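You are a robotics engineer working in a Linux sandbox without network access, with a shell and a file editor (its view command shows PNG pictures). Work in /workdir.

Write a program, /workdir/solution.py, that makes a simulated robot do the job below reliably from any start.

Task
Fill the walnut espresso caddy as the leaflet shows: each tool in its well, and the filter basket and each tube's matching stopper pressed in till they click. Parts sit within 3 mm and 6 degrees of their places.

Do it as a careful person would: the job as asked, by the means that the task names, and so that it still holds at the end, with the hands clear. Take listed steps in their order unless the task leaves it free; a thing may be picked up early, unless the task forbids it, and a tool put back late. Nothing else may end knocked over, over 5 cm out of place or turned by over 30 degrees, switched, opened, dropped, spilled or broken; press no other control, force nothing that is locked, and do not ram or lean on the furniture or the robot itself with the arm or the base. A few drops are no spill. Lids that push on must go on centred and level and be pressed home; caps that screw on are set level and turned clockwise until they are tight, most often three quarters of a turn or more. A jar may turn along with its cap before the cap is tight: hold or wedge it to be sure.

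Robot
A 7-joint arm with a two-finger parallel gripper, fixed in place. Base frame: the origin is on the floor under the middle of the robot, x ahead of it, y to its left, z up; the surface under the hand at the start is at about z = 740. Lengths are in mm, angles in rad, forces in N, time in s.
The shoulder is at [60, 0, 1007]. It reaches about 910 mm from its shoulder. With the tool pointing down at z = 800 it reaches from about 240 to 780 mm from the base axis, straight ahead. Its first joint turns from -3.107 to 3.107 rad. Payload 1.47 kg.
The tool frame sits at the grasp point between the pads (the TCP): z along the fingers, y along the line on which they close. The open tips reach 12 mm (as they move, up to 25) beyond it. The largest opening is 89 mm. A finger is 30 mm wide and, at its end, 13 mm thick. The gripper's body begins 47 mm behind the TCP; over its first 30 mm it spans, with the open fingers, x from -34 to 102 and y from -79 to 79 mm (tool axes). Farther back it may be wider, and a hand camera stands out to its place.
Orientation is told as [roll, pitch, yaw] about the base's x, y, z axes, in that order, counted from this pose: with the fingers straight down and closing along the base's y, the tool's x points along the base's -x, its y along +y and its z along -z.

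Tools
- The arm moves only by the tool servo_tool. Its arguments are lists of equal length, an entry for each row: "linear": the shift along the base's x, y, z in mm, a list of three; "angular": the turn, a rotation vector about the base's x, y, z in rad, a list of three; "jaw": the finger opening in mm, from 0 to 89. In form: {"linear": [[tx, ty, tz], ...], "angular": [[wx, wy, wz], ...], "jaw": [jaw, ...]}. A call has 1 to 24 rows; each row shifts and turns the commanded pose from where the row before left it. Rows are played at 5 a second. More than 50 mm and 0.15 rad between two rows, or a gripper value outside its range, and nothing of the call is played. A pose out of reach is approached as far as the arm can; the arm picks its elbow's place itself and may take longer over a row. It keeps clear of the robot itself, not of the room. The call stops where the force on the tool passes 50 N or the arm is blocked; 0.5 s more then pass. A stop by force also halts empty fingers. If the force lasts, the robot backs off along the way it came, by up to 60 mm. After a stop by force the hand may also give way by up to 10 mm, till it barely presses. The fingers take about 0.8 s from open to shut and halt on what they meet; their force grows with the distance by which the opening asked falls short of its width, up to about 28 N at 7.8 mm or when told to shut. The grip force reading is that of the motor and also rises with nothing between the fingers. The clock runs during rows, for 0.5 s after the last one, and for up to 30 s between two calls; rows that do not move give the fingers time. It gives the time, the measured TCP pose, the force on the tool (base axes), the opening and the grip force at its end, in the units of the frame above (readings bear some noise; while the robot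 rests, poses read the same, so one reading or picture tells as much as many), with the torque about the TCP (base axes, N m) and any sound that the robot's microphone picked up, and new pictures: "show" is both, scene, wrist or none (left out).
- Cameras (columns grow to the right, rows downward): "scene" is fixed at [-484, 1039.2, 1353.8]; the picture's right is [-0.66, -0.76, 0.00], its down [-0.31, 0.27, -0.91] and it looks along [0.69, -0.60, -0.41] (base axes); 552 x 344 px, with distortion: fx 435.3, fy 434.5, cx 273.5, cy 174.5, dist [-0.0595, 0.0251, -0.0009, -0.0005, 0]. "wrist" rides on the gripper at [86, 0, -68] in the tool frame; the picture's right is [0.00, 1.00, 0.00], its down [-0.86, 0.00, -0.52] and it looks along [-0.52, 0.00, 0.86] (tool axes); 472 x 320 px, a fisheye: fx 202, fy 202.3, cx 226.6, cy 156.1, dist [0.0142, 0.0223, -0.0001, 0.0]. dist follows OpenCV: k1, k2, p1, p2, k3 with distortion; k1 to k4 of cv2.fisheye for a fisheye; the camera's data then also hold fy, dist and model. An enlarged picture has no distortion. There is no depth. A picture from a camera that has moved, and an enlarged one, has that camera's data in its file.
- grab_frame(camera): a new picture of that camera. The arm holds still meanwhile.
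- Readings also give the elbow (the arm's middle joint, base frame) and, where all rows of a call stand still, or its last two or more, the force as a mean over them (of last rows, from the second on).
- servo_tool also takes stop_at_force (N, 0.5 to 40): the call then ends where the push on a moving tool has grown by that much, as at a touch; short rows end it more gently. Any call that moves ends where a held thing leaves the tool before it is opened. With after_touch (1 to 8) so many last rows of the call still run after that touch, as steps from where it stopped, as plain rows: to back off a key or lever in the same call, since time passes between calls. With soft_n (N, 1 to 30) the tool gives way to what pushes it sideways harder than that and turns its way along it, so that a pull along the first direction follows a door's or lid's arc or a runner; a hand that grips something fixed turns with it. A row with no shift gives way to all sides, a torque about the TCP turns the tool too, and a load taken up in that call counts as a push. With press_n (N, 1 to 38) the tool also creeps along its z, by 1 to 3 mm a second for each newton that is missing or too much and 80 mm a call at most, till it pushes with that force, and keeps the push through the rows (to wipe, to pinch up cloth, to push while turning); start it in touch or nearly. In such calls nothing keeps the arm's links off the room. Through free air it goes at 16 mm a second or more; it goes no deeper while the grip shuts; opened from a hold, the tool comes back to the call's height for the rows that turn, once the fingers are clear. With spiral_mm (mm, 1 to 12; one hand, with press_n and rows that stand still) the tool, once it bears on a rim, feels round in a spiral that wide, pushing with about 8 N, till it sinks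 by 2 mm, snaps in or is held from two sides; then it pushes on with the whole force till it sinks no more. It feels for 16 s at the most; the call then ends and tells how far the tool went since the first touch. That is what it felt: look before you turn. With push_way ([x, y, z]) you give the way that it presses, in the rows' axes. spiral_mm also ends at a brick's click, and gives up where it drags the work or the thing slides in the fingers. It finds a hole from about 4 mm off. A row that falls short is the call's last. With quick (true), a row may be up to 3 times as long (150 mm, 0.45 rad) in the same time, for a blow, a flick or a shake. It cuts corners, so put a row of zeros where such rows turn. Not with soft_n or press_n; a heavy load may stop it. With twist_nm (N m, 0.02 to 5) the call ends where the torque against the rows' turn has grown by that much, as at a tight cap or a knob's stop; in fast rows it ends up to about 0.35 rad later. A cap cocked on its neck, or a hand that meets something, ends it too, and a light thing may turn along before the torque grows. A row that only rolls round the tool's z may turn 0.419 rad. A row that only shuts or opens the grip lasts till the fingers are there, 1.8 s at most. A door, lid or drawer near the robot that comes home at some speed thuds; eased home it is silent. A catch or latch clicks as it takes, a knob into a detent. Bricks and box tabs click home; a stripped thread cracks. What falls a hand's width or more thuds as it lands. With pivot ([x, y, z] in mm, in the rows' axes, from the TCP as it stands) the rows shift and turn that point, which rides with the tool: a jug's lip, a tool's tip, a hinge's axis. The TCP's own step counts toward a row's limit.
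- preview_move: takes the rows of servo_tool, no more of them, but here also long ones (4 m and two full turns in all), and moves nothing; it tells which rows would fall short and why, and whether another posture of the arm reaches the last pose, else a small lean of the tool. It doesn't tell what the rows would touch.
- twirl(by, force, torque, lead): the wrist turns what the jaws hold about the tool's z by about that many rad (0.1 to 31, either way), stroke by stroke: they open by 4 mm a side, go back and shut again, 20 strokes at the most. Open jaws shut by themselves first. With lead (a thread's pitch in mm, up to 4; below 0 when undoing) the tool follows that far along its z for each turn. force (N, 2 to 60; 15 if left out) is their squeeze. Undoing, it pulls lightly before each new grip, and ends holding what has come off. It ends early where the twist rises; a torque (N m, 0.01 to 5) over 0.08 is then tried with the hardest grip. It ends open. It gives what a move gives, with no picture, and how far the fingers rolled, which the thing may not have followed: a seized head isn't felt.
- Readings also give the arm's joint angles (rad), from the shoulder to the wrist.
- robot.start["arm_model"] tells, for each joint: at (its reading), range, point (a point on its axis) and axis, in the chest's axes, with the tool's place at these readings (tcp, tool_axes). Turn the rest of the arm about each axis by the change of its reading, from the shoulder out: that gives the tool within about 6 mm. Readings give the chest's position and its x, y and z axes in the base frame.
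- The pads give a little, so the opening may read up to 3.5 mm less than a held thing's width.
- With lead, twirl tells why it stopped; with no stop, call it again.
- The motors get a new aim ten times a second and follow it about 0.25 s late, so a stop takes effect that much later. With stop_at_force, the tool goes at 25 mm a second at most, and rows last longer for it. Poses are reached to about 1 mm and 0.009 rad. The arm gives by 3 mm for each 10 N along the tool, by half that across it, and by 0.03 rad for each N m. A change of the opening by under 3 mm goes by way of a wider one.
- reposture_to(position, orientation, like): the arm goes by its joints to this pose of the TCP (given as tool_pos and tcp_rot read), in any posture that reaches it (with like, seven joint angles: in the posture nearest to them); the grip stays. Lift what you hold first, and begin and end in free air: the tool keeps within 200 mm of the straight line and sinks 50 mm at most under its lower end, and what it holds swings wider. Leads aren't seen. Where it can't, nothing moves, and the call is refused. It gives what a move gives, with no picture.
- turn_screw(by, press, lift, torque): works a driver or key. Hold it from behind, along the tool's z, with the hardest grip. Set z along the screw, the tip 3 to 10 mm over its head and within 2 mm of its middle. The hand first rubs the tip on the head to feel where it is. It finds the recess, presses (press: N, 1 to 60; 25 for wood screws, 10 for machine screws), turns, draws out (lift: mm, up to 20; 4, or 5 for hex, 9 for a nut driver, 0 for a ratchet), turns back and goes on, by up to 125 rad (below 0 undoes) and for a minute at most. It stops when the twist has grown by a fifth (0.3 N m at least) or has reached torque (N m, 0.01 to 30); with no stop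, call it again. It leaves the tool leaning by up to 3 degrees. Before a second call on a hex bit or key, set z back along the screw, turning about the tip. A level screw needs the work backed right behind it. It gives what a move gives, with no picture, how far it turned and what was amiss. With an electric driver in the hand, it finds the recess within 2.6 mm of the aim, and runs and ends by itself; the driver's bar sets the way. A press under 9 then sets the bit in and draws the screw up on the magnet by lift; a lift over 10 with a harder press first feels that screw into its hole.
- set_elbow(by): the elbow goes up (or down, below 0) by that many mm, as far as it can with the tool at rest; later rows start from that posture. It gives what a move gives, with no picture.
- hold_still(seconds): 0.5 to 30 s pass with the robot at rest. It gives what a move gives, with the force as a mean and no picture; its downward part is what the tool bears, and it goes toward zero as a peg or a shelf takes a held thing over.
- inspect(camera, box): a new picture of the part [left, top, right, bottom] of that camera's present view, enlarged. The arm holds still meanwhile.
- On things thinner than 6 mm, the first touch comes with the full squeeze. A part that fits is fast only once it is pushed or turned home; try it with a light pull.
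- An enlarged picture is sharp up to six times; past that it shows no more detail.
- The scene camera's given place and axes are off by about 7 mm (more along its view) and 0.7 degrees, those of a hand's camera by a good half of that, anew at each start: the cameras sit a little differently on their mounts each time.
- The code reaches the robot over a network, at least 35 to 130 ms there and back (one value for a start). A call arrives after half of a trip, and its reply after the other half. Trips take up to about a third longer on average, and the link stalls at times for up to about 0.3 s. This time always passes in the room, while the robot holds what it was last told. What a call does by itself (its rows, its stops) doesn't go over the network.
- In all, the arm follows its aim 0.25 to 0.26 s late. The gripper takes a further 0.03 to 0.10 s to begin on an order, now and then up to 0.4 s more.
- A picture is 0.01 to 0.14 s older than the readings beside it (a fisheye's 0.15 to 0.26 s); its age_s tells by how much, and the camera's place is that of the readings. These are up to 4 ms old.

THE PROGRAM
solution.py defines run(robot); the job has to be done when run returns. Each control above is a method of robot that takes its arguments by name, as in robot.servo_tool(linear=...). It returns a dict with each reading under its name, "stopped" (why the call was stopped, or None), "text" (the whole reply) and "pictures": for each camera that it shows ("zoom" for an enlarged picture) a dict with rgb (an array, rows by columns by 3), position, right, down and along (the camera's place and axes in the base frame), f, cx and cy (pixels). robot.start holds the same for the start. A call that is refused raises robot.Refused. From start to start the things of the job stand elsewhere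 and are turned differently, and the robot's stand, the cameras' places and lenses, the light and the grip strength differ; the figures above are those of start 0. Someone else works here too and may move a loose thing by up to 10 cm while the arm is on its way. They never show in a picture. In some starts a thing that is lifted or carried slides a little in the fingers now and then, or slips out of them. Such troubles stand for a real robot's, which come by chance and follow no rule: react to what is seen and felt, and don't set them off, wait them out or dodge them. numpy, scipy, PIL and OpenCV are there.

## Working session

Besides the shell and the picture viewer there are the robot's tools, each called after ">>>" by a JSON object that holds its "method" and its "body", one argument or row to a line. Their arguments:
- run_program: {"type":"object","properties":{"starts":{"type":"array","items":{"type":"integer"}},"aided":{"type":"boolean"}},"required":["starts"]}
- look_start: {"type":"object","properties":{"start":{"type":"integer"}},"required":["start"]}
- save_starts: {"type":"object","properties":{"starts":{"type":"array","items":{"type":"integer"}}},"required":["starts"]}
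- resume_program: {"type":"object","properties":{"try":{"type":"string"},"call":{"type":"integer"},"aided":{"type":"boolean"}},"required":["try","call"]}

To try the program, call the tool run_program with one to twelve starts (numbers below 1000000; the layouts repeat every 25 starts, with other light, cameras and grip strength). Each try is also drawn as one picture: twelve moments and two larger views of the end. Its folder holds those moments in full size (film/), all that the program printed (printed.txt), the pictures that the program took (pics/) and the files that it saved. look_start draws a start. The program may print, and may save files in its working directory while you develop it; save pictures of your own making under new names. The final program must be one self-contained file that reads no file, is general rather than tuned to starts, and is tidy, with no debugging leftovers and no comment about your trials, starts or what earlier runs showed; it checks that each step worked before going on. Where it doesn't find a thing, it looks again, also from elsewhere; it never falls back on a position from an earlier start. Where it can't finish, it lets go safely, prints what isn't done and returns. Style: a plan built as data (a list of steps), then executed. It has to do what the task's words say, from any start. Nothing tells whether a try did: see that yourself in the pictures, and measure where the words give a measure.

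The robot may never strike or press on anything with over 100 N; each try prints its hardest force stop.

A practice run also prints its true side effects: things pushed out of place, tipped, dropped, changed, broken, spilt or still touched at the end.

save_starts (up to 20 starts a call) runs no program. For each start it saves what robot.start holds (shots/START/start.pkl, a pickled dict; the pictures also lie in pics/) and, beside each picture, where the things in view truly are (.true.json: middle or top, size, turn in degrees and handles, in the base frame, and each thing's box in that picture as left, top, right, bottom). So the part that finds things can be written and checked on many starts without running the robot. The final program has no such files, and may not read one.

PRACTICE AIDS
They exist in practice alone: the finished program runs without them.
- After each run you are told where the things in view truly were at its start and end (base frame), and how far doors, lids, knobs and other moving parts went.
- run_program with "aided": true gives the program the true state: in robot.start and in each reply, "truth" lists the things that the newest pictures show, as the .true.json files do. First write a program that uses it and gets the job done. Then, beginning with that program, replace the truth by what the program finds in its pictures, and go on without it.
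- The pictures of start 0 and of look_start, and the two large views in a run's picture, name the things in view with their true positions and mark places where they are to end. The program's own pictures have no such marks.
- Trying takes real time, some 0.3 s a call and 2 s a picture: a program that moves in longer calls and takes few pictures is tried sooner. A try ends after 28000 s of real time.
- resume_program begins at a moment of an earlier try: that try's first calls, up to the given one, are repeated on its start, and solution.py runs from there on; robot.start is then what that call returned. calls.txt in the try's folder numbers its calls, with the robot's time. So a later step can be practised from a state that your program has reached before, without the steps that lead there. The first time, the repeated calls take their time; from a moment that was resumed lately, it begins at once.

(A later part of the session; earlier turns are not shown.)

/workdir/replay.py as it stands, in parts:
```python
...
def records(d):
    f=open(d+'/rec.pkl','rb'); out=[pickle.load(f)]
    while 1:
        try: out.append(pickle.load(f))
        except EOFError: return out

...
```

>>> {"method": "run_program", "body": {
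  "starts": [349,350,351,352,353,354,355,356,357,358,359,360]
}}

```text
start 349: the program ran to its end; ended at 1508 s after 675 calls; force stops 0; side effects: none; picture: runs/030_start349/film.png
truly, at the start (base frame, mm): yellow bean tube middle [422.0, 574.0, 794.0], turned 26.0 degrees; red bean tube middle [269.0, 632.0, 794.0], turned -111.0 degrees; teal bean tube middle [497.0, 547.0, 794.0], turned 113.0 degrees; basket brush middle [589.0, 384.0, 806.0], turned -45.0 degrees; black dosing cup middle [160.0, 610.0, 774.0], turned 31.0 degrees; shot glass middle [316.0, 593.0, 780.0], turned 137.0 degrees; shot glass middle [712.0, 261.0, 780.0], turned -147.0 degrees; coffee tamper middle [235.0, 488.0, 789.0], turned 41.0 degrees; copper coffee leveller middle [291.0, 737.0, 763.0], turned -180.0 degrees; portafilter middle [716.0, 136.0, 768.0], turned -38.0 degrees; yellow tube stopper middle [299.0, 261.0, 753.0], turned 136.0 degrees; red tube stopper middle [372.0, 710.0, 753.0], turned 155.0 degrees; teal tube stopper middle [262.0, 558.0, 762.0], turned -5.0 degrees; filter basket middle [616.0, 57.0, 765.0], turned 87.0 degrees; walnut espresso caddy middle [432.0, 305.0, 774.0], turned -45.0 degrees; espresso caddy board middle [476.0, 349.0, 756.0], turned -45.0 degrees
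truly, at the end (base frame, mm): yellow bean tube middle [425.0, 376.0, 800.0], turned 86.0 degrees; red bean tube middle [368.0, 432.0, 800.0], turned 86.0 degrees; teal bean tube middle [397.0, 404.0, 800.0], turned -144.0 degrees; basket brush middle [448.0, 345.0, 812.0], turned 51.0 degrees; black dosing cup middle [481.0, 313.0, 791.0], turned -165.0 degrees; shot glass middle [555.0, 239.0, 794.0], turned 22.0 degrees; shot glass middle [521.0, 273.0, 794.0], turned 141.0 degrees; coffee tamper middle [320.0, 367.0, 807.0], turned -61.0 degrees; copper coffee leveller middle [368.0, 320.0, 787.0], turned -47.0 degrees; portafilter middle [453.0, 235.0, 789.0], turned -45.0 degrees; yellow tube stopper middle [425.0, 376.0, 845.0], turned 47.0 degrees; red tube stopper middle [368.0, 432.0, 845.0], turned 45.0 degrees; teal tube stopper middle [397.0, 404.0, 845.0], turned 84.0 degrees; filter basket middle [491.0, 197.0, 792.0], turned 51.0 degrees; walnut espresso caddy middle [432.0, 305.0, 774.0], turned -45.0 degrees; espresso caddy board middle [476.0, 349.0, 756.0], turned -45.0 degrees
The caddy is filled.

start 350: the program ran to its end; ended at 1370 s after 639 calls; force stops 0; side effects: none; picture: runs/030_start350/film.png
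truly, at the start (base frame, mm): yellow bean tube middle [172.0, 447.0, 794.0], turned -52.0 degrees; red bean tube middle [595.0, 197.0, 794.0], turned -5.0 degrees; teal bean tube middle [660.0, 347.0, 752.0], turned 134.0 degrees; basket brush middle [554.0, 278.0, 806.0], turned -45.0 degrees; black dosing cup middle [226.0, 339.0, 781.0], turned 5.0 degrees; shot glass middle [266.0, 531.0, 780.0], turned 178.0 degrees; shot glass middle [554.0, -88.0, 780.0], turned 137.0 degrees; coffee tamper middle [75.0, 457.0, 782.0], turned 102.0 degrees; copper coffee leveller middle [357.0, 434.0, 769.0], turned -33.0 degrees; portafilter middle [712.0, 72.0, 766.0], turned -179.0 degrees; yellow tube stopper middle [160.0, 553.0, 750.0], turned 159.0 degrees; red tube stopper middle [249.0, 610.0, 750.0], turned -23.0 degrees; teal tube stopper middle [460.0, 428.0, 762.0], turned 50.0 degrees; filter basket middle [554.0, 2.0, 765.0], turned -45.0 degrees; walnut espresso caddy middle [397.0, 199.0, 774.0], turned -45.0 degrees; espresso caddy board middle [440.0, 243.0, 756.0], turned -45.0 degrees
truly, at the end (base frame, mm): yellow bean tube middle [389.0, 270.0, 800.0], turned -158.0 degrees; red bean tube middle [332.0, 326.0, 800.0], turned 98.0 degrees; teal bean tube middle [361.0, 298.0, 800.0], turned -119.0 degrees; basket brush middle [412.0, 239.0, 812.0], turned 146.0 degrees; black dosing cup middle [446.0, 206.0, 791.0], turned 89.0 degrees; shot glass middle [485.0, 168.0, 794.0], turned 151.0 degrees; shot glass middle [520.0, 133.0, 794.0], turned 97.0 degrees; coffee tamper middle [284.0, 262.0, 807.0], turned 13.0 degrees; copper coffee leveller middle [332.0, 214.0, 787.0], turned 0.0 degrees; portafilter middle [418.0, 129.0, 789.0], turned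 -46.0 degrees; yellow tube stopper middle [389.0, 270.0, 845.0], turned -9.0 degrees; red tube stopper middle [332.0, 326.0, 845.0], turned -47.0 degrees; teal tube stopper middle [361.0, 298.0, 845.0], turned -6.0 degrees; filter basket middle [456.0, 91.0, 792.0], turned 18.0 degrees; walnut espresso caddy middle [397.0, 199.0, 774.0], turned -45.0 degrees; espresso caddy board middle [440.0, 243.0, 756.0], turned -45.0 degrees
leveller: it is no longer where it was
The caddy is filled.

start 351: the program ran to its end; ended at 1298 s after 602 calls; force stops 0; side effects: none; picture: runs/030_start351/film.png
truly, at the start (base frame, mm): yellow bean tube middle [558.0, 254.0, 794.0], turned -39.0 degrees; red bean tube middle [678.0, 165.0, 794.0], turned 33.0 degrees; teal bean tube middle [559.0, 393.0, 794.0], turned 167.0 degrees; basket brush middle [660.0, 243.0, 806.0], turned -45.0 degrees; black dosing cup middle [307.0, 481.0, 781.0], turned -104.0 degrees; shot glass middle [292.0, 309.0, 780.0], turned -157.0 degrees; shot glass middle [721.0, 305.0, 768.0], turned 16.0 degrees; coffee tamper middle [415.0, 561.0, 789.0], turned -138.0 degrees; copper coffee leveller middle [237.0, 428.0, 769.0], turned -122.0 degrees; portafilter middle [809.0, 70.0, 766.0], turned 166.0 degrees; yellow tube stopper middle [296.0, 209.0, 750.0], turned 172.0 degrees; red tube stopper middle [614.0, 206.0, 762.0], turned 68.0 degrees; teal tube stopper middle [196.0, 368.0, 762.0], turned -147.0 degrees; filter basket middle [677.0, -103.0, 765.0], turned 161.0 degrees
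truly, at the end (base frame, mm): yellow bean tube middle [496.0, 235.0, 800.0], turned 6.0 degrees; red bean tube middle [439.0, 291.0, 800.0], turned -118.0 degrees; teal bean tube middle [468.0, 263.0, 800.0], turned -114.0 degrees; basket brush middle [519.0, 203.0, 812.0], turned -13.0 degrees; black dosing cup middle [552.0, 171.0, 791.0], turned 170.0 degrees; shot glass middle [592.0, 131.0, 794.0], turned 95.0 degrees; shot glass middle [625.0, 97.0, 794.0], turned 122.0 degrees; coffee tamper middle [391.0, 227.0, 807.0], turned -29.0 degrees; copper coffee leveller middle [439.0, 179.0, 787.0], turned 67.0 degrees; portafilter middle [524.0, 93.0, 789.0], turned -46.0 degrees; yellow tube stopper middle [496.0, 235.0, 845.0], turned 77.0 degrees; red tube stopper middle [439.0, 291.0, 845.0], turned 144.0 degrees; teal tube stopper middle [468.0, 263.0, 845.0], turned 103.0 degrees; filter basket middle [561.0, 55.0, 792.0], turned -70.0 degrees; walnut espresso caddy middle [503.0, 163.0, 774.0], turned -45.0 degrees; espresso caddy board middle [547.0, 207.0, 756.0], turned -45.0 degrees
The caddy is filled.

start 352: the program ran to its end; ended at 1268 s after 605 calls; force stops 0; side effects: none; picture: runs/030_start352/film.png
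truly, at the start (base frame, mm): yellow bean tube middle [259.0, 367.0, 794.0], turned -53.0 degrees; red bean tube middle [426.0, 506.0, 794.0], turned -78.0 degrees; teal bean tube middle [691.0, 382.0, 782.0], turned -139.0 degrees; basket brush middle [695.0, 278.0, 806.0], turned -45.0 degrees; black dosing cup middle [390.0, 623.0, 775.0], turned 84.0 degrees; shot glass middle [357.0, 313.0, 780.0], turned -25.0 degrees; shot glass middle [727.0, 14.0, 780.0], turned 165.0 degrees; coffee tamper middle [193.0, 488.0, 760.0], turned -138.0 degrees; copper coffee leveller middle [299.0, 542.0, 757.0], turned -50.0 degrees; portafilter middle [834.0, 92.0, 766.0], turned -28.0 degrees; yellow tube stopper middle [311.0, 427.0, 762.0], turned 29.0 degrees; red tube stopper middle [498.0, 437.0, 762.0], turned 128.0 degrees; teal tube stopper middle [607.0, 430.0, 762.0], turned -155.0 degrees; filter basket middle [629.0, -44.0, 762.0], turned -30.0 degrees; walnut espresso caddy middle [538.0, 199.0, 774.0], turned -45.0 degrees
truly, at the end (base frame, mm): yellow bean tube middle [531.0, 269.0, 800.0], turned 157.0 degrees; red bean tube middle [474.0, 326.0, 800.0], turned -67.0 degrees; teal bean tube middle [503.0, 298.0, 800.0], turned -55.0 degrees; basket brush middle [555.0, 239.0, 812.0], turned 6.0 degrees; black dosing cup middle [586.0, 206.0, 791.0], turned 131.0 degrees; shot glass middle [625.0, 167.0, 794.0], turned -27.0 degrees; shot glass middle [661.0, 132.0, 794.0], turned -165.0 degrees; coffee tamper middle [426.0, 262.0, 807.0], turned 52.0 degrees; copper coffee leveller middle [474.0, 213.0, 787.0], turned 98.0 degrees; portafilter middle [559.0, 128.0, 789.0], turned -45.0 degrees; yellow tube stopper middle [531.0, 269.0, 845.0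], turned 19.0 degrees; red tube stopper middle [474.0, 326.0, 845.0], turned 104.0 degrees; teal tube stopper middle [503.0, 298.0, 845.0], turned 126.0 degrees; filter basket middle [596.0, 90.0, 792.0], turned -44.0 degrees; walnut espresso caddy middle [538.0, 199.0, 774.0], turned -45.0 degrees; espresso caddy board middle [582.0, 243.0, 756.0], turned -45.0 degrees
The caddy is filled.

start 353: the program ran to its end; ended at 1754 s after 781 calls; force stops 0; side effects: none; picture: runs/030_start353/film.png
truly, at the start (base frame, mm): yellow bean tube middle [521.0, 539.0, 752.0], turned -45.0 degrees; red bean tube middle [664.0, 161.0, 794.0], turned -51.0 degrees; teal bean tube middle [348.0, 464.0, 794.0], turned -174.0 degrees; basket brush middle [660.0, 243.0, 806.0], turned -45.0 degrees; black dosing cup middle [285.0, 510.0, 776.0], turned 55.0 degrees; shot glass middle [359.0, 594.0, 773.0], turned 65.0 degrees; shot glass middle [764.0, 300.0, 761.0], turned 133.0 degrees; coffee tamper middle [190.0, 439.0, 777.0], turned 109.0 degrees; copper coffee leveller middle [388.0, 380.0, 769.0], turned 48.0 degrees; portafilter middle [835.0, 29.0, 766.0], turned -70.0 degrees; yellow tube stopper middle [432.0, 544.0, 762.0], turned 29.0 degrees; red tube stopper middle [238.0, 249.0, 753.0], turned -44.0 degrees; teal tube stopper middle [242.0, 328.0, 762.0], turned 173.0 degrees; filter basket middle [639.0, -66.0, 765.0], turned 59.0 degrees; walnut espresso caddy middle [503.0, 164.0, 774.0], turned -45.0 degrees; espresso caddy board middle [547.0, 207.0, 756.0], turned -45.0 degrees
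truly, at the end (base frame, mm): yellow bean tube middle [496.0, 235.0, 800.0], turned 124.0 degrees; red bean tube middle [439.0, 291.0, 800.0], turned 20.0 degrees; teal bean tube middle [467.0, 262.0, 800.0], turned 10.0 degrees; basket brush middle [519.0, 204.0, 812.0], turned -59.0 degrees; black dosing cup middle [552.0, 172.0, 791.0], turned -155.0 degrees; shot glass middle [626.0, 96.0, 794.0], turned 66.0 degrees; shot glass middle [592.0, 131.0, 794.0], turned 33.0 degrees; coffee tamper middle [390.0, 225.0, 807.0], turned 8.0 degrees; copper coffee leveller middle [438.0, 179.0, 787.0], turned -5.0 degrees; portafilter middle [524.0, 93.0, 789.0], turned -45.0 degrees; yellow tube stopper middle [496.0, 235.0, 845.0], turned -32.0 degrees; red tube stopper middle [439.0, 291.0, 845.0], turned -15.0 degrees; teal tube stopper middle [467.0, 262.0, 845.0], turned -62.0 degrees; filter basket middle [562.0, 55.0, 792.0], turned 137.0 degrees; walnut espresso caddy middle [503.0, 164.0, 774.0], turned -45.0 degrees; espresso caddy board middle [547.0, 207.0, 756.0], turned -45.0 degrees
The caddy is filled.

start 354: the program ran to its end; ended at 1384 s after 645 calls; force stops 0; side effects: none; picture: runs/030_start354/film.png
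truly, at the start (base frame, mm): yellow bean tube middle [577.0, 317.0, 794.0], turned 19.0 degrees; red bean tube middle [515.0, 477.0, 752.0], turned 136.0 degrees; teal bean tube middle [671.0, 277.0, 782.0], turned -160.0 degrees; basket brush middle [624.0, 207.0, 806.0], turned -45.0 degrees; black dosing cup middle [440.0, 368.0, 781.0], turned 46.0 degrees; shot glass middle [386.0, 468.0, 780.0], turned -140.0 degrees; shot glass middle [795.0, 33.0, 780.0], turned 62.0 degrees; coffee tamper middle [263.0, 219.0, 789.0], turned -117.0 degrees; copper coffee leveller middle [353.0, 547.0, 769.0], turned -36.0 degrees; portafilter middle [718.0, -20.0, 769.0], turned -45.0 degrees; yellow tube stopper middle [505.0, 399.0, 762.0], turned 143.0 degrees; red tube stopper middle [264.0, 491.0, 750.0], turned -65.0 degrees; teal tube stopper middle [271.0, 430.0, 762.0], turned -177.0 degrees; filter basket middle [653.0, -93.0, 765.0], turned -68.0 degrees; walnut espresso caddy middle [468.0, 128.0, 774.0], turned -45.0 degrees; espresso caddy board middle [511.0, 172.0, 756.0], turned -45.0 degrees
truly, at the end (base frame, mm): yellow bean tube middle [461.0, 199.0, 800.0], turned -109.0 degrees; red bean tube middle [403.0, 256.0, 800.0], turned -3.0 degrees; teal bean tube middle [433.0, 227.0, 800.0], turned 86.0 degrees; basket brush middle [484.0, 169.0, 812.0], turned 159.0 degrees; black dosing cup middle [516.0, 135.0, 791.0], turned -136.0 degrees; shot glass middle [591.0, 62.0, 794.0], turned 42.0 degrees; shot glass middle [556.0, 96.0, 794.0], turned -170.0 degrees; coffee tamper middle [355.0, 192.0, 807.0], turned -43.0 degrees; copper coffee leveller middle [403.0, 143.0, 787.0], turned -40.0 degrees; portafilter middle [489.0, 58.0, 789.0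], turned -46.0 degrees; yellow tube stopper middle [461.0, 199.0, 845.0], turned 49.0 degrees; red tube stopper middle [403.0, 256.0, 845.0], turned 147.0 degrees; teal tube stopper middle [433.0, 227.0, 845.0], turned 135.0 degrees; filter basket middle [526.0, 20.0, 792.0], turned -74.0 degrees; walnut espresso caddy middle [468.0, 128.0, 774.0], turned -45.0 degrees; espresso caddy board middle [511.0, 172.0, 756.0], turned -45.0 degrees
cup: it is no longer where it was
The caddy is filled.

start 355: the program ran to its end; ended at 1248 s after 615 calls; force stops 0; side effects: none; picture: runs/030_start355/film.png
truly, at the start (base frame, mm): yellow bean tube middle [420.0, -478.0, 794.0], turned 85.0 degrees; red bean tube middle [365.0, -79.0, 794.0], turned -178.0 degrees; teal bean tube middle [495.0, -270.0, 794.0], turned -164.0 degrees; basket brush middle [538.0, -345.0, 806.0], turned -90.0 degrees; black dosing cup middle [256.0, 29.0, 776.0], turned 113.0 degrees; shot glass middle [505.0, 115.0, 768.0], turned -131.0 degrees; shot glass middle [548.0, -468.0, 780.0], turned -135.0 degrees; coffee tamper middle [452.0, 20.0, 789.0], turned 140.0 degrees; copper coffee leveller middle [261.0, -83.0, 766.0], turned -91.0 degrees; portafilter middle [409.0, -603.0, 766.0], turned -90.0 degrees; yellow tube stopper middle [604.0, -93.0, 753.0], turned 99.0 degrees; red tube stopper middle [381.0, 7.0, 762.0], turned 126.0 degrees; teal tube stopper middle [375.0, 101.0, 752.0], turned 170.0 degrees; filter basket middle [310.0, -622.0, 765.0], turned -61.0 degrees; walnut espresso caddy middle [371.0, -290.0, 774.0], turned -90.0 degrees; espresso caddy board middle [433.0, -290.0, 756.0], turned -90.0 degrees
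truly, at the end (base frame, mm): yellow bean tube middle [416.0, -236.0, 800.0], turned 73.0 degrees; red bean tube middle [417.0, -156.0, 800.0], turned -75.0 degrees; teal bean tube middle [415.0, -195.0, 800.0], turned 151.0 degrees; basket brush middle [411.0, -274.0, 812.0], turned -15.0 degrees; black dosing cup middle [411.0, -319.0, 791.0], turned -129.0 degrees; shot glass middle [411.0, -425.0, 794.0], turned -127.0 degrees; shot glass middle [410.0, -376.0, 794.0], turned 149.0 degrees; coffee tamper middle [337.0, -167.0, 807.0], turned -173.0 degrees; copper coffee leveller middle [337.0, -234.0, 787.0], turned -167.0 degrees; portafilter middle [336.0, -355.0, 789.0], turned -91.0 degrees; yellow tube stopper middle [416.0, -236.0, 845.0], turned -171.0 degrees; red tube stopper middle [417.0, -156.0, 845.0], turned 50.0 degrees; teal tube stopper middle [415.0, -195.0, 845.0], turned -8.0 degrees; filter basket middle [335.0, -408.0, 792.0], turned -68.0 degrees; walnut espresso caddy middle [371.0, -290.0, 774.0], turned -90.0 degrees; espresso caddy board middle [433.0, -290.0, 756.0], turned -90.0 degrees
cup: it is no longer where it was
The caddy is filled.

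start 356: the program ran to its end; ended at 1174 s after 566 calls; force stops 0; side effects: none; picture: runs/030_start356/film.png
truly, at the start (base frame, mm): yellow bean tube middle [658.0, 371.0, 782.0], turned -55.0 degrees; red bean tube middle [233.0, 273.0, 782.0], turned 14.0 degrees; teal bean tube middle [715.0, 179.0, 794.0], turned 43.0 degrees; basket brush middle [554.0, 349.0, 806.0], turned -45.0 degrees; black dosing cup middle [156.0, 608.0, 774.0], turned -159.0 degrees; shot glass middle [185.0, 366.0, 780.0], turned -40.0 degrees; shot glass middle [646.0, 276.0, 780.0], turned -76.0 degrees; coffee tamper middle [365.0, 598.0, 789.0], turned -168.0 degrees; copper coffee leveller middle [223.0, 509.0, 769.0], turned 126.0 degrees; portafilter middle [647.0, 121.0, 769.0], turned -45.0 degrees; yellow tube stopper middle [414.0, 552.0, 762.0], turned 9.0 degrees; red tube stopper middle [484.0, 482.0, 762.0], turned 158.0 degrees; teal tube stopper middle [329.0, 513.0, 762.0], turned 94.0 degrees; filter basket middle [567.0, 20.0, 765.0], turned 92.0 degrees; walnut espresso caddy middle [397.0, 270.0, 774.0], turned -45.0 degrees; espresso caddy board middle [440.0, 313.0, 756.0], turned -45.0 degrees
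truly, at the end (base frame, mm): yellow bean tube middle [389.0, 340.0, 800.0], turned 41.0 degrees; red bean tube middle [333.0, 397.0, 800.0], turned 179.0 degrees; teal bean tube middle [361.0, 368.0, 800.0], turned -126.0 degrees; basket brush middle [412.0, 310.0, 812.0], turned 140.0 degrees; black dosing cup middle [445.0, 277.0, 791.0], turned -162.0 degrees; shot glass middle [520.0, 203.0, 794.0], turned 121.0 degrees; shot glass middle [485.0, 237.0, 794.0], turned -60.0 degrees; coffee tamper middle [284.0, 333.0, 807.0], turned -133.0 degrees; copper coffee leveller middle [333.0, 285.0, 787.0], turned -126.0 degrees; portafilter middle [418.0, 200.0, 789.0], turned -46.0 degrees; yellow tube stopper middle [389.0, 340.0, 845.0], turned -179.0 degrees; red tube stopper middle [333.0, 397.0, 845.0], turned 163.0 degrees; teal tube stopper middle [361.0, 368.0, 845.0], turned 25.0 degrees; filter basket middle [455.0, 162.0, 792.0], turned 63.0 degrees; walnut espresso caddy middle [397.0, 270.0, 774.0], turned -45.0 degrees; espresso caddy board middle [440.0, 313.0, 756.0], turned -45.0 degrees
The caddy is filled.

start 357: the program ran to its end; ended at 1248 s after 588 calls; force stops 0; side effects: none; picture: runs/030_start357/film.png
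truly, at the start (base frame, mm): yellow bean tube middle [661.0, 196.0, 794.0], turned 27.0 degrees; red bean tube middle [387.0, 554.0, 782.0], turned 136.0 degrees; teal bean tube middle [753.0, 86.0, 794.0], turned 153.0 degrees; basket brush middle [589.0, 243.0, 806.0], turned -45.0 degrees; black dosing cup middle [237.0, 261.0, 781.0], turned 30.0 degrees; shot glass middle [171.0, 294.0, 780.0], turned 146.0 degrees; shot glass middle [692.0, 116.0, 780.0], turned -31.0 degrees; coffee tamper middle [411.0, 445.0, 789.0], turned 35.0 degrees; copper coffee leveller middle [185.0, 506.0, 757.0], turned -6.0 degrees; portafilter middle [706.0, -43.0, 766.0], turned -32.0 degrees; yellow tube stopper middle [542.0, 216.0, 762.0], turned 102.0 degrees; red tube stopper middle [313.0, 597.0, 752.0], turned 22.0 degrees; teal tube stopper middle [285.0, 438.0, 762.0], turned -81.0 degrees; filter basket middle [629.0, -112.0, 765.0], turned 49.0 degrees; espresso caddy board middle [476.0, 207.0, 756.0], turned -45.0 degrees; walnut espresso caddy middle [432.0, 164.0, 774.0], turned -45.0 degrees
truly, at the end (base frame, mm): yellow bean tube middle [425.0, 235.0, 800.0], turned -122.0 degrees; red bean tube middle [368.0, 291.0, 800.0], turned 139.0 degrees; teal bean tube middle [396.0, 262.0, 800.0], turned -56.0 degrees; basket brush middle [448.0, 204.0, 812.0], turned -12.0 degrees; black dosing cup middle [481.0, 171.0, 791.0], turned -59.0 degrees; shot glass middle [555.0, 97.0, 794.0], turned 29.0 degrees; shot glass middle [521.0, 132.0, 794.0], turned 15.0 degrees; coffee tamper middle [319.0, 226.0, 807.0], turned 114.0 degrees; copper coffee leveller middle [368.0, 179.0, 787.0], turned -25.0 degrees; portafilter middle [454.0, 93.0, 789.0], turned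 -46.0 degrees; yellow tube stopper middle [425.0, 235.0, 845.0], turned 79.0 degrees; red tube stopper middle [368.0, 291.0, 845.0], turned 67.0 degrees; teal tube stopper middle [396.0, 262.0, 845.0], turned -10.0 degrees; filter basket middle [491.0, 55.0, 792.0], turned 165.0 degrees; walnut espresso caddy middle [432.0, 164.0, 774.0], turned -45.0 degrees; espresso caddy board middle [476.0, 207.0, 756.0], turned -45.0 degrees
cup: it is no longer where it was
The caddy is filled.

start 358: the program ran to its end; ended at 1231 s after 595 calls; force stops 0; side effects: none; picture: runs/030_start358/film.png
truly, at the start (base frame, mm): yellow bean tube middle [612.0, 204.0, 794.0], turned -121.0 degrees; red bean tube middle [190.0, 308.0, 794.0], turned 154.0 degrees; teal bean tube middle [506.0, 361.0, 794.0], turned 61.0 degrees; basket brush middle [554.0, 278.0, 806.0], turned -45.0 degrees; black dosing cup middle [367.0, 446.0, 781.0], turned 54.0 degrees; shot glass middle [111.0, 484.0, 773.0], turned 78.0 degrees; shot glass middle [651.0, 294.0, 768.0], turned -126.0 degrees; coffee tamper middle [413.0, 354.0, 789.0], turned 28.0 degrees; copper coffee leveller middle [269.0, 442.0, 769.0], turned -135.0 degrees; portafilter middle [717.0, -12.0, 758.0], turned -64.0 degrees; yellow tube stopper middle [230.0, 626.0, 750.0], turned 114.0 degrees; red tube stopper middle [389.0, 515.0, 762.0], turned -81.0 degrees; teal tube stopper middle [252.0, 342.0, 762.0], turned 53.0 degrees; filter basket middle [590.0, -60.0, 765.0], turned 12.0 degrees; walnut espresso caddy middle [397.0, 199.0, 774.0], turned -45.0 degrees; espresso caddy board middle [440.0, 243.0, 756.0], turned -45.0 degrees
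truly, at the end (base frame, mm): yellow bean tube middle [389.0, 270.0, 800.0], turned 7.0 degrees; red bean tube middle [333.0, 326.0, 800.0], turned 162.0 degrees; teal bean tube middle [361.0, 298.0, 800.0], turned -147.0 degrees; basket brush middle [413.0, 239.0, 812.0], turned -18.0 degrees; black dosing cup middle [446.0, 207.0, 791.0], turned 56.0 degrees; shot glass middle [519.0, 132.0, 794.0], turned -100.0 degrees; shot glass middle [485.0, 166.0, 794.0], turned 158.0 degrees; coffee tamper middle [284.0, 262.0, 807.0], turned 31.0 degrees; copper coffee leveller middle [333.0, 214.0, 787.0], turned 69.0 degrees; portafilter middle [418.0, 128.0, 789.0], turned -45.0 degrees; yellow tube stopper middle [389.0, 270.0, 845.0], turned -53.0 degrees; red tube stopper middle [333.0, 326.0, 845.0], turned 129.0 degrees; teal tube stopper middle [361.0, 298.0, 845.0], turned -22.0 degrees; filter basket middle [456.0, 91.0, 792.0], turned 139.0 degrees; walnut espresso caddy middle [397.0, 199.0, 774.0], turned -45.0 degrees; espresso caddy board middle [441.0, 243.0, 756.0], turned -45.0 degrees
teal stopper: the fingers did not shut on it
The caddy is filled.

start 359: the program ran to its end; ended at 1432 s after 656 calls; force stops 0; side effects: none; picture: runs/030_start359/film.png
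truly, at the start (base frame, mm): yellow bean tube middle [313.0, 122.0, 782.0], turned -49.0 degrees; red bean tube middle [575.0, 387.0, 774.0], turned -144.0 degrees; teal bean tube middle [379.0, 450.0, 794.0], turned -118.0 degrees; basket brush middle [624.0, 207.0, 806.0], turned -45.0 degrees; black dosing cup middle [246.0, 376.0, 781.0], turned 71.0 degrees; shot glass middle [348.0, 339.0, 780.0], turned -129.0 degrees; shot glass middle [741.0, 247.0, 761.0], turned -43.0 degrees; coffee tamper middle [198.0, 279.0, 789.0], turned 26.0 degrees; copper coffee leveller middle [262.0, 508.0, 757.0], turned 63.0 degrees; portafilter middle [717.0, 48.0, 766.0], turned -136.0 degrees; yellow tube stopper middle [440.0, 353.0, 762.0], turned -14.0 degrees; red tube stopper middle [182.0, 417.0, 750.0], turned -172.0 degrees; teal tube stopper middle [497.0, 272.0, 762.0], turned 142.0 degrees; filter basket middle [650.0, -78.0, 765.0], turned -128.0 degrees; walnut espresso caddy middle [468.0, 128.0, 774.0], turned -45.0 degrees; espresso caddy board middle [511.0, 172.0, 756.0], turned -45.0 degrees
truly, at the end (base frame, mm): yellow bean tube middle [461.0, 199.0, 800.0], turned -125.0 degrees; red bean tube middle [404.0, 255.0, 800.0], turned 25.0 degrees; teal bean tube middle [432.0, 227.0, 800.0], turned -126.0 degrees; basket brush middle [484.0, 168.0, 812.0], turned -13.0 degrees; black dosing cup middle [516.0, 136.0, 791.0], turned 61.0 degrees; shot glass middle [591.0, 61.0, 794.0], turned -148.0 degrees; shot glass middle [555.0, 97.0, 794.0], turned -100.0 degrees; coffee tamper middle [355.0, 191.0, 807.0], turned 133.0 degrees; copper coffee leveller middle [403.0, 143.0, 787.0], turned -180.0 degrees; portafilter middle [489.0, 58.0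, 789.0], turned -45.0 degrees; yellow tube stopper middle [461.0, 199.0, 845.0], turned 165.0 degrees; red tube stopper middle [404.0, 255.0, 845.0], turned 145.0 degrees; teal tube stopper middle [432.0, 227.0, 845.0], turned -91.0 degrees; filter basket middle [526.0, 20.0, 792.0], turned -140.0 degrees; walnut espresso caddy middle [468.0, 128.0, 774.0], turned -45.0 degrees; espresso caddy board middle [511.0, 172.0, 756.0], turned -45.0 degrees
The caddy is filled.

start 360: the program ran to its end; ended at 1297 s after 595 calls; force stops 0; side effects: none; picture: runs/030_start360/film.png
truly, at the start (base frame, mm): yellow bean tube middle [262.0, 378.0, 794.0], turned -28.0 degrees; red bean tube middle [327.0, 580.0, 794.0], turned -141.0 degrees; teal bean tube middle [715.0, 220.0, 794.0], turned 144.0 degrees; basket brush middle [660.0, 313.0, 806.0], turned -45.0 degrees; black dosing cup middle [315.0, 489.0, 781.0], turned -145.0 degrees; shot glass middle [371.0, 634.0, 780.0], turned 82.0 degrees; shot glass middle [739.0, 354.0, 768.0], turned 17.0 degrees; coffee tamper middle [578.0, 464.0, 789.0], turned 47.0 degrees; copper coffee leveller middle [176.0, 466.0, 765.0], turned -77.0 degrees; portafilter middle [806.0, 123.0, 766.0], turned -162.0 degrees; yellow tube stopper middle [477.0, 530.0, 762.0], turned -78.0 degrees; red tube stopper middle [318.0, 393.0, 762.0], turned -143.0 degrees; teal tube stopper middle [237.0, 542.0, 750.0], turned 22.0 degrees; filter basket middle [636.0, 24.0, 765.0], turned 56.0 degrees; walnut espresso caddy middle [503.0, 234.0, 774.0], turned -45.0 degrees; espresso caddy board middle [547.0, 278.0, 756.0], turned -45.0 degrees
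truly, at the end (base frame, mm): yellow bean tube middle [495.0, 305.0, 800.0], turned 32.0 degrees; red bean tube middle [439.0, 361.0, 800.0], turned -126.0 degrees; teal bean tube middle [467.0, 333.0, 800.0], turned -48.0 degrees; basket brush middle [519.0, 274.0, 812.0], turned 140.0 degrees; black dosing cup middle [552.0, 242.0, 791.0], turned 142.0 degrees; shot glass middle [626.0, 167.0, 794.0], turned -170.0 degrees; shot glass middle [592.0, 202.0, 794.0], turned 96.0 degrees; coffee tamper middle [390.0, 298.0, 807.0], turned -74.0 degrees; copper coffee leveller middle [439.0, 249.0, 787.0], turned 58.0 degrees; portafilter middle [524.0, 164.0, 789.0], turned -45.0 degrees; yellow tube stopper middle [495.0, 305.0, 845.0], turned -76.0 degrees; red tube stopper middle [439.0, 361.0, 845.0], turned 143.0 degrees; teal tube stopper middle [467.0, 333.0, 845.0], turned -167.0 degrees; filter basket middle [562.0, 127.0, 792.0], turned 38.0 degrees; walnut espresso caddy middle [503.0, 234.0, 774.0], turned -45.0 degrees; espresso caddy board middle [547.0, 278.0, 756.0], turned -45.0 degrees
The caddy is filled.
```

```bash
cd /workdir; cp solution.py final_030.py; cat > r14.py <<'E'
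from q5 import *
for d in sorted(glob.glob('runs/0*_start*')):
    if not glob.glob(d+'/rec.pkl'): continue
    try: R=records(d)
    except Exception: continue
    T=[r[2]['truth'] for r in R[1:] if not isinstance(r[2],str) and r[2].get('truth')]
    if not T or 'filled' not in open(d+'/printed.txt').read(): continue
    last={}
    for t in T:
        for x in t: last[x['name']]=x
    print(d,[(k.split()[-1][:5],v.get('tilt')) for k,v in last.items() if 'caddy' not in k and 'shirt' not in k])
E
python3 r14.py | tail -12 | cut -c1-330; grep -h "" runs/030_start353/printed.txt; grep -il "thud" runs/030_*/calls.txt; head -5 runs/030_start353/calls.txt | cut -c1-250
```

```text
runs/018_start287 [('tube', 0), ('tube', 0), ('tube', 0), ('brush', 0), ('cup', 0), ('glass', 0), ('tampe', 0), ('level', 0), ('porta', 1), ('stopp', 0), ('stopp', 0), ('stopp', 0), ('baske', 1)]
runs/018_start289 [('tube', 0), ('tube', 0), ('tube', 0), ('brush', 0), ('cup', 0), ('glass', 0), ('tampe', 0), ('level', 0), ('porta', 1), ('stopp', 0), ('stopp', 0), ('stopp', 0), ('baske', 1)]
runs/018_start292 [('tube', 0), ('tube', 0), ('tube', 0), ('brush', 0), ('cup', 0), ('glass', 0), ('tampe', 0), ('level', 0), ('porta', 1), ('stopp', 0), ('stopp', 0), ('stopp', 0), ('baske', 1)]
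runs/018_start294 [('tube', 0), ('tube', 0), ('tube', 0), ('brush', 0), ('cup', 0), ('glass', 0), ('tampe', 0), ('level', 0), ('porta', 1), ('stopp', 0), ('stopp', 0), ('stopp', 0), ('baske', 1)]
runs/018_start296 [('tube', 0), ('tube', 0), ('tube', 0), ('brush', 0), ('cup', 0), ('glass', 0), ('tampe', 0), ('level', 0), ('porta', 1), ('stopp', 0), ('stopp', 0), ('stopp', 0), ('baske', 1)]
runs/018_start298 [('tube', 0), ('tube', 0), ('tube', 0), ('brush', 0), ('cup', 0), ('glass', 0), ('tampe', 0), ('level', 0), ('porta', 1), ('stopp', 0), ('stopp', 0), ('stopp', 0), ('baske', 1)]
runs/018_start299 [('tube', 0), ('tube', 0), ('tube', 0), ('brush', 0), ('cup', 0), ('glass', 0), ('tampe', 0), ('level', 0), ('porta', 1), ('stopp', 0), ('stopp', 0), ('stopp', 0), ('baske', 1)]
runs/027_start1342 [('tube', 0), ('tube', 0), ('tube', 0), ('brush', 0), ('cup', 0), ('glass', 0), ('tampe', 99), ('level', 0), ('porta', 1), ('stopp', 0), ('stopp', 0), ('stopp', 0), ('baske', 1)]
runs/028_start1339 [('tube', 0), ('tube', 0), ('tube', 90), ('brush', 0), ('cup', 0), ('glass', 0), ('tampe', 0), ('level', 0), ('porta', 1), ('stopp', 0), ('stopp', 0), ('stopp', 0), ('baske', 1)]
runs/028_start1342 [('tube', 0), ('tube', 0), ('tube', 90), ('brush', 0), ('cup', 0), ('glass', 0), ('tampe', 99), ('level', 0), ('porta', 1), ('stopp', 0), ('stopp', 0), ('stopp', 0), ('baske', 1)]
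runs/028_start1344 [('tube', 0), ('tube', 90), ('tube', 0), ('brush', 0), ('cup', 0), ('glass', 0), ('tampe', 0), ('level', 14), ('porta', 1), ('stopp', 0), ('stopp', 0), ('stopp', 0), ('baske', 1)]
runs/028_start1346 [('tube', 0), ('tube', 0), ('tube', 0), ('brush', 0), ('cup', 0), ('glass', 0), ('tampe', 0), ('level', 0), ('porta', 1), ('stopp', 0), ('stopp', 0), ('stopp', 0), ('baske', 1)]
The caddy is filled.
1 4.3 s reposture_to
2 5.5 s hold_still
3 5.6 s inspect
4 14.4 s reposture_to
5 15.5 s hold_still
```

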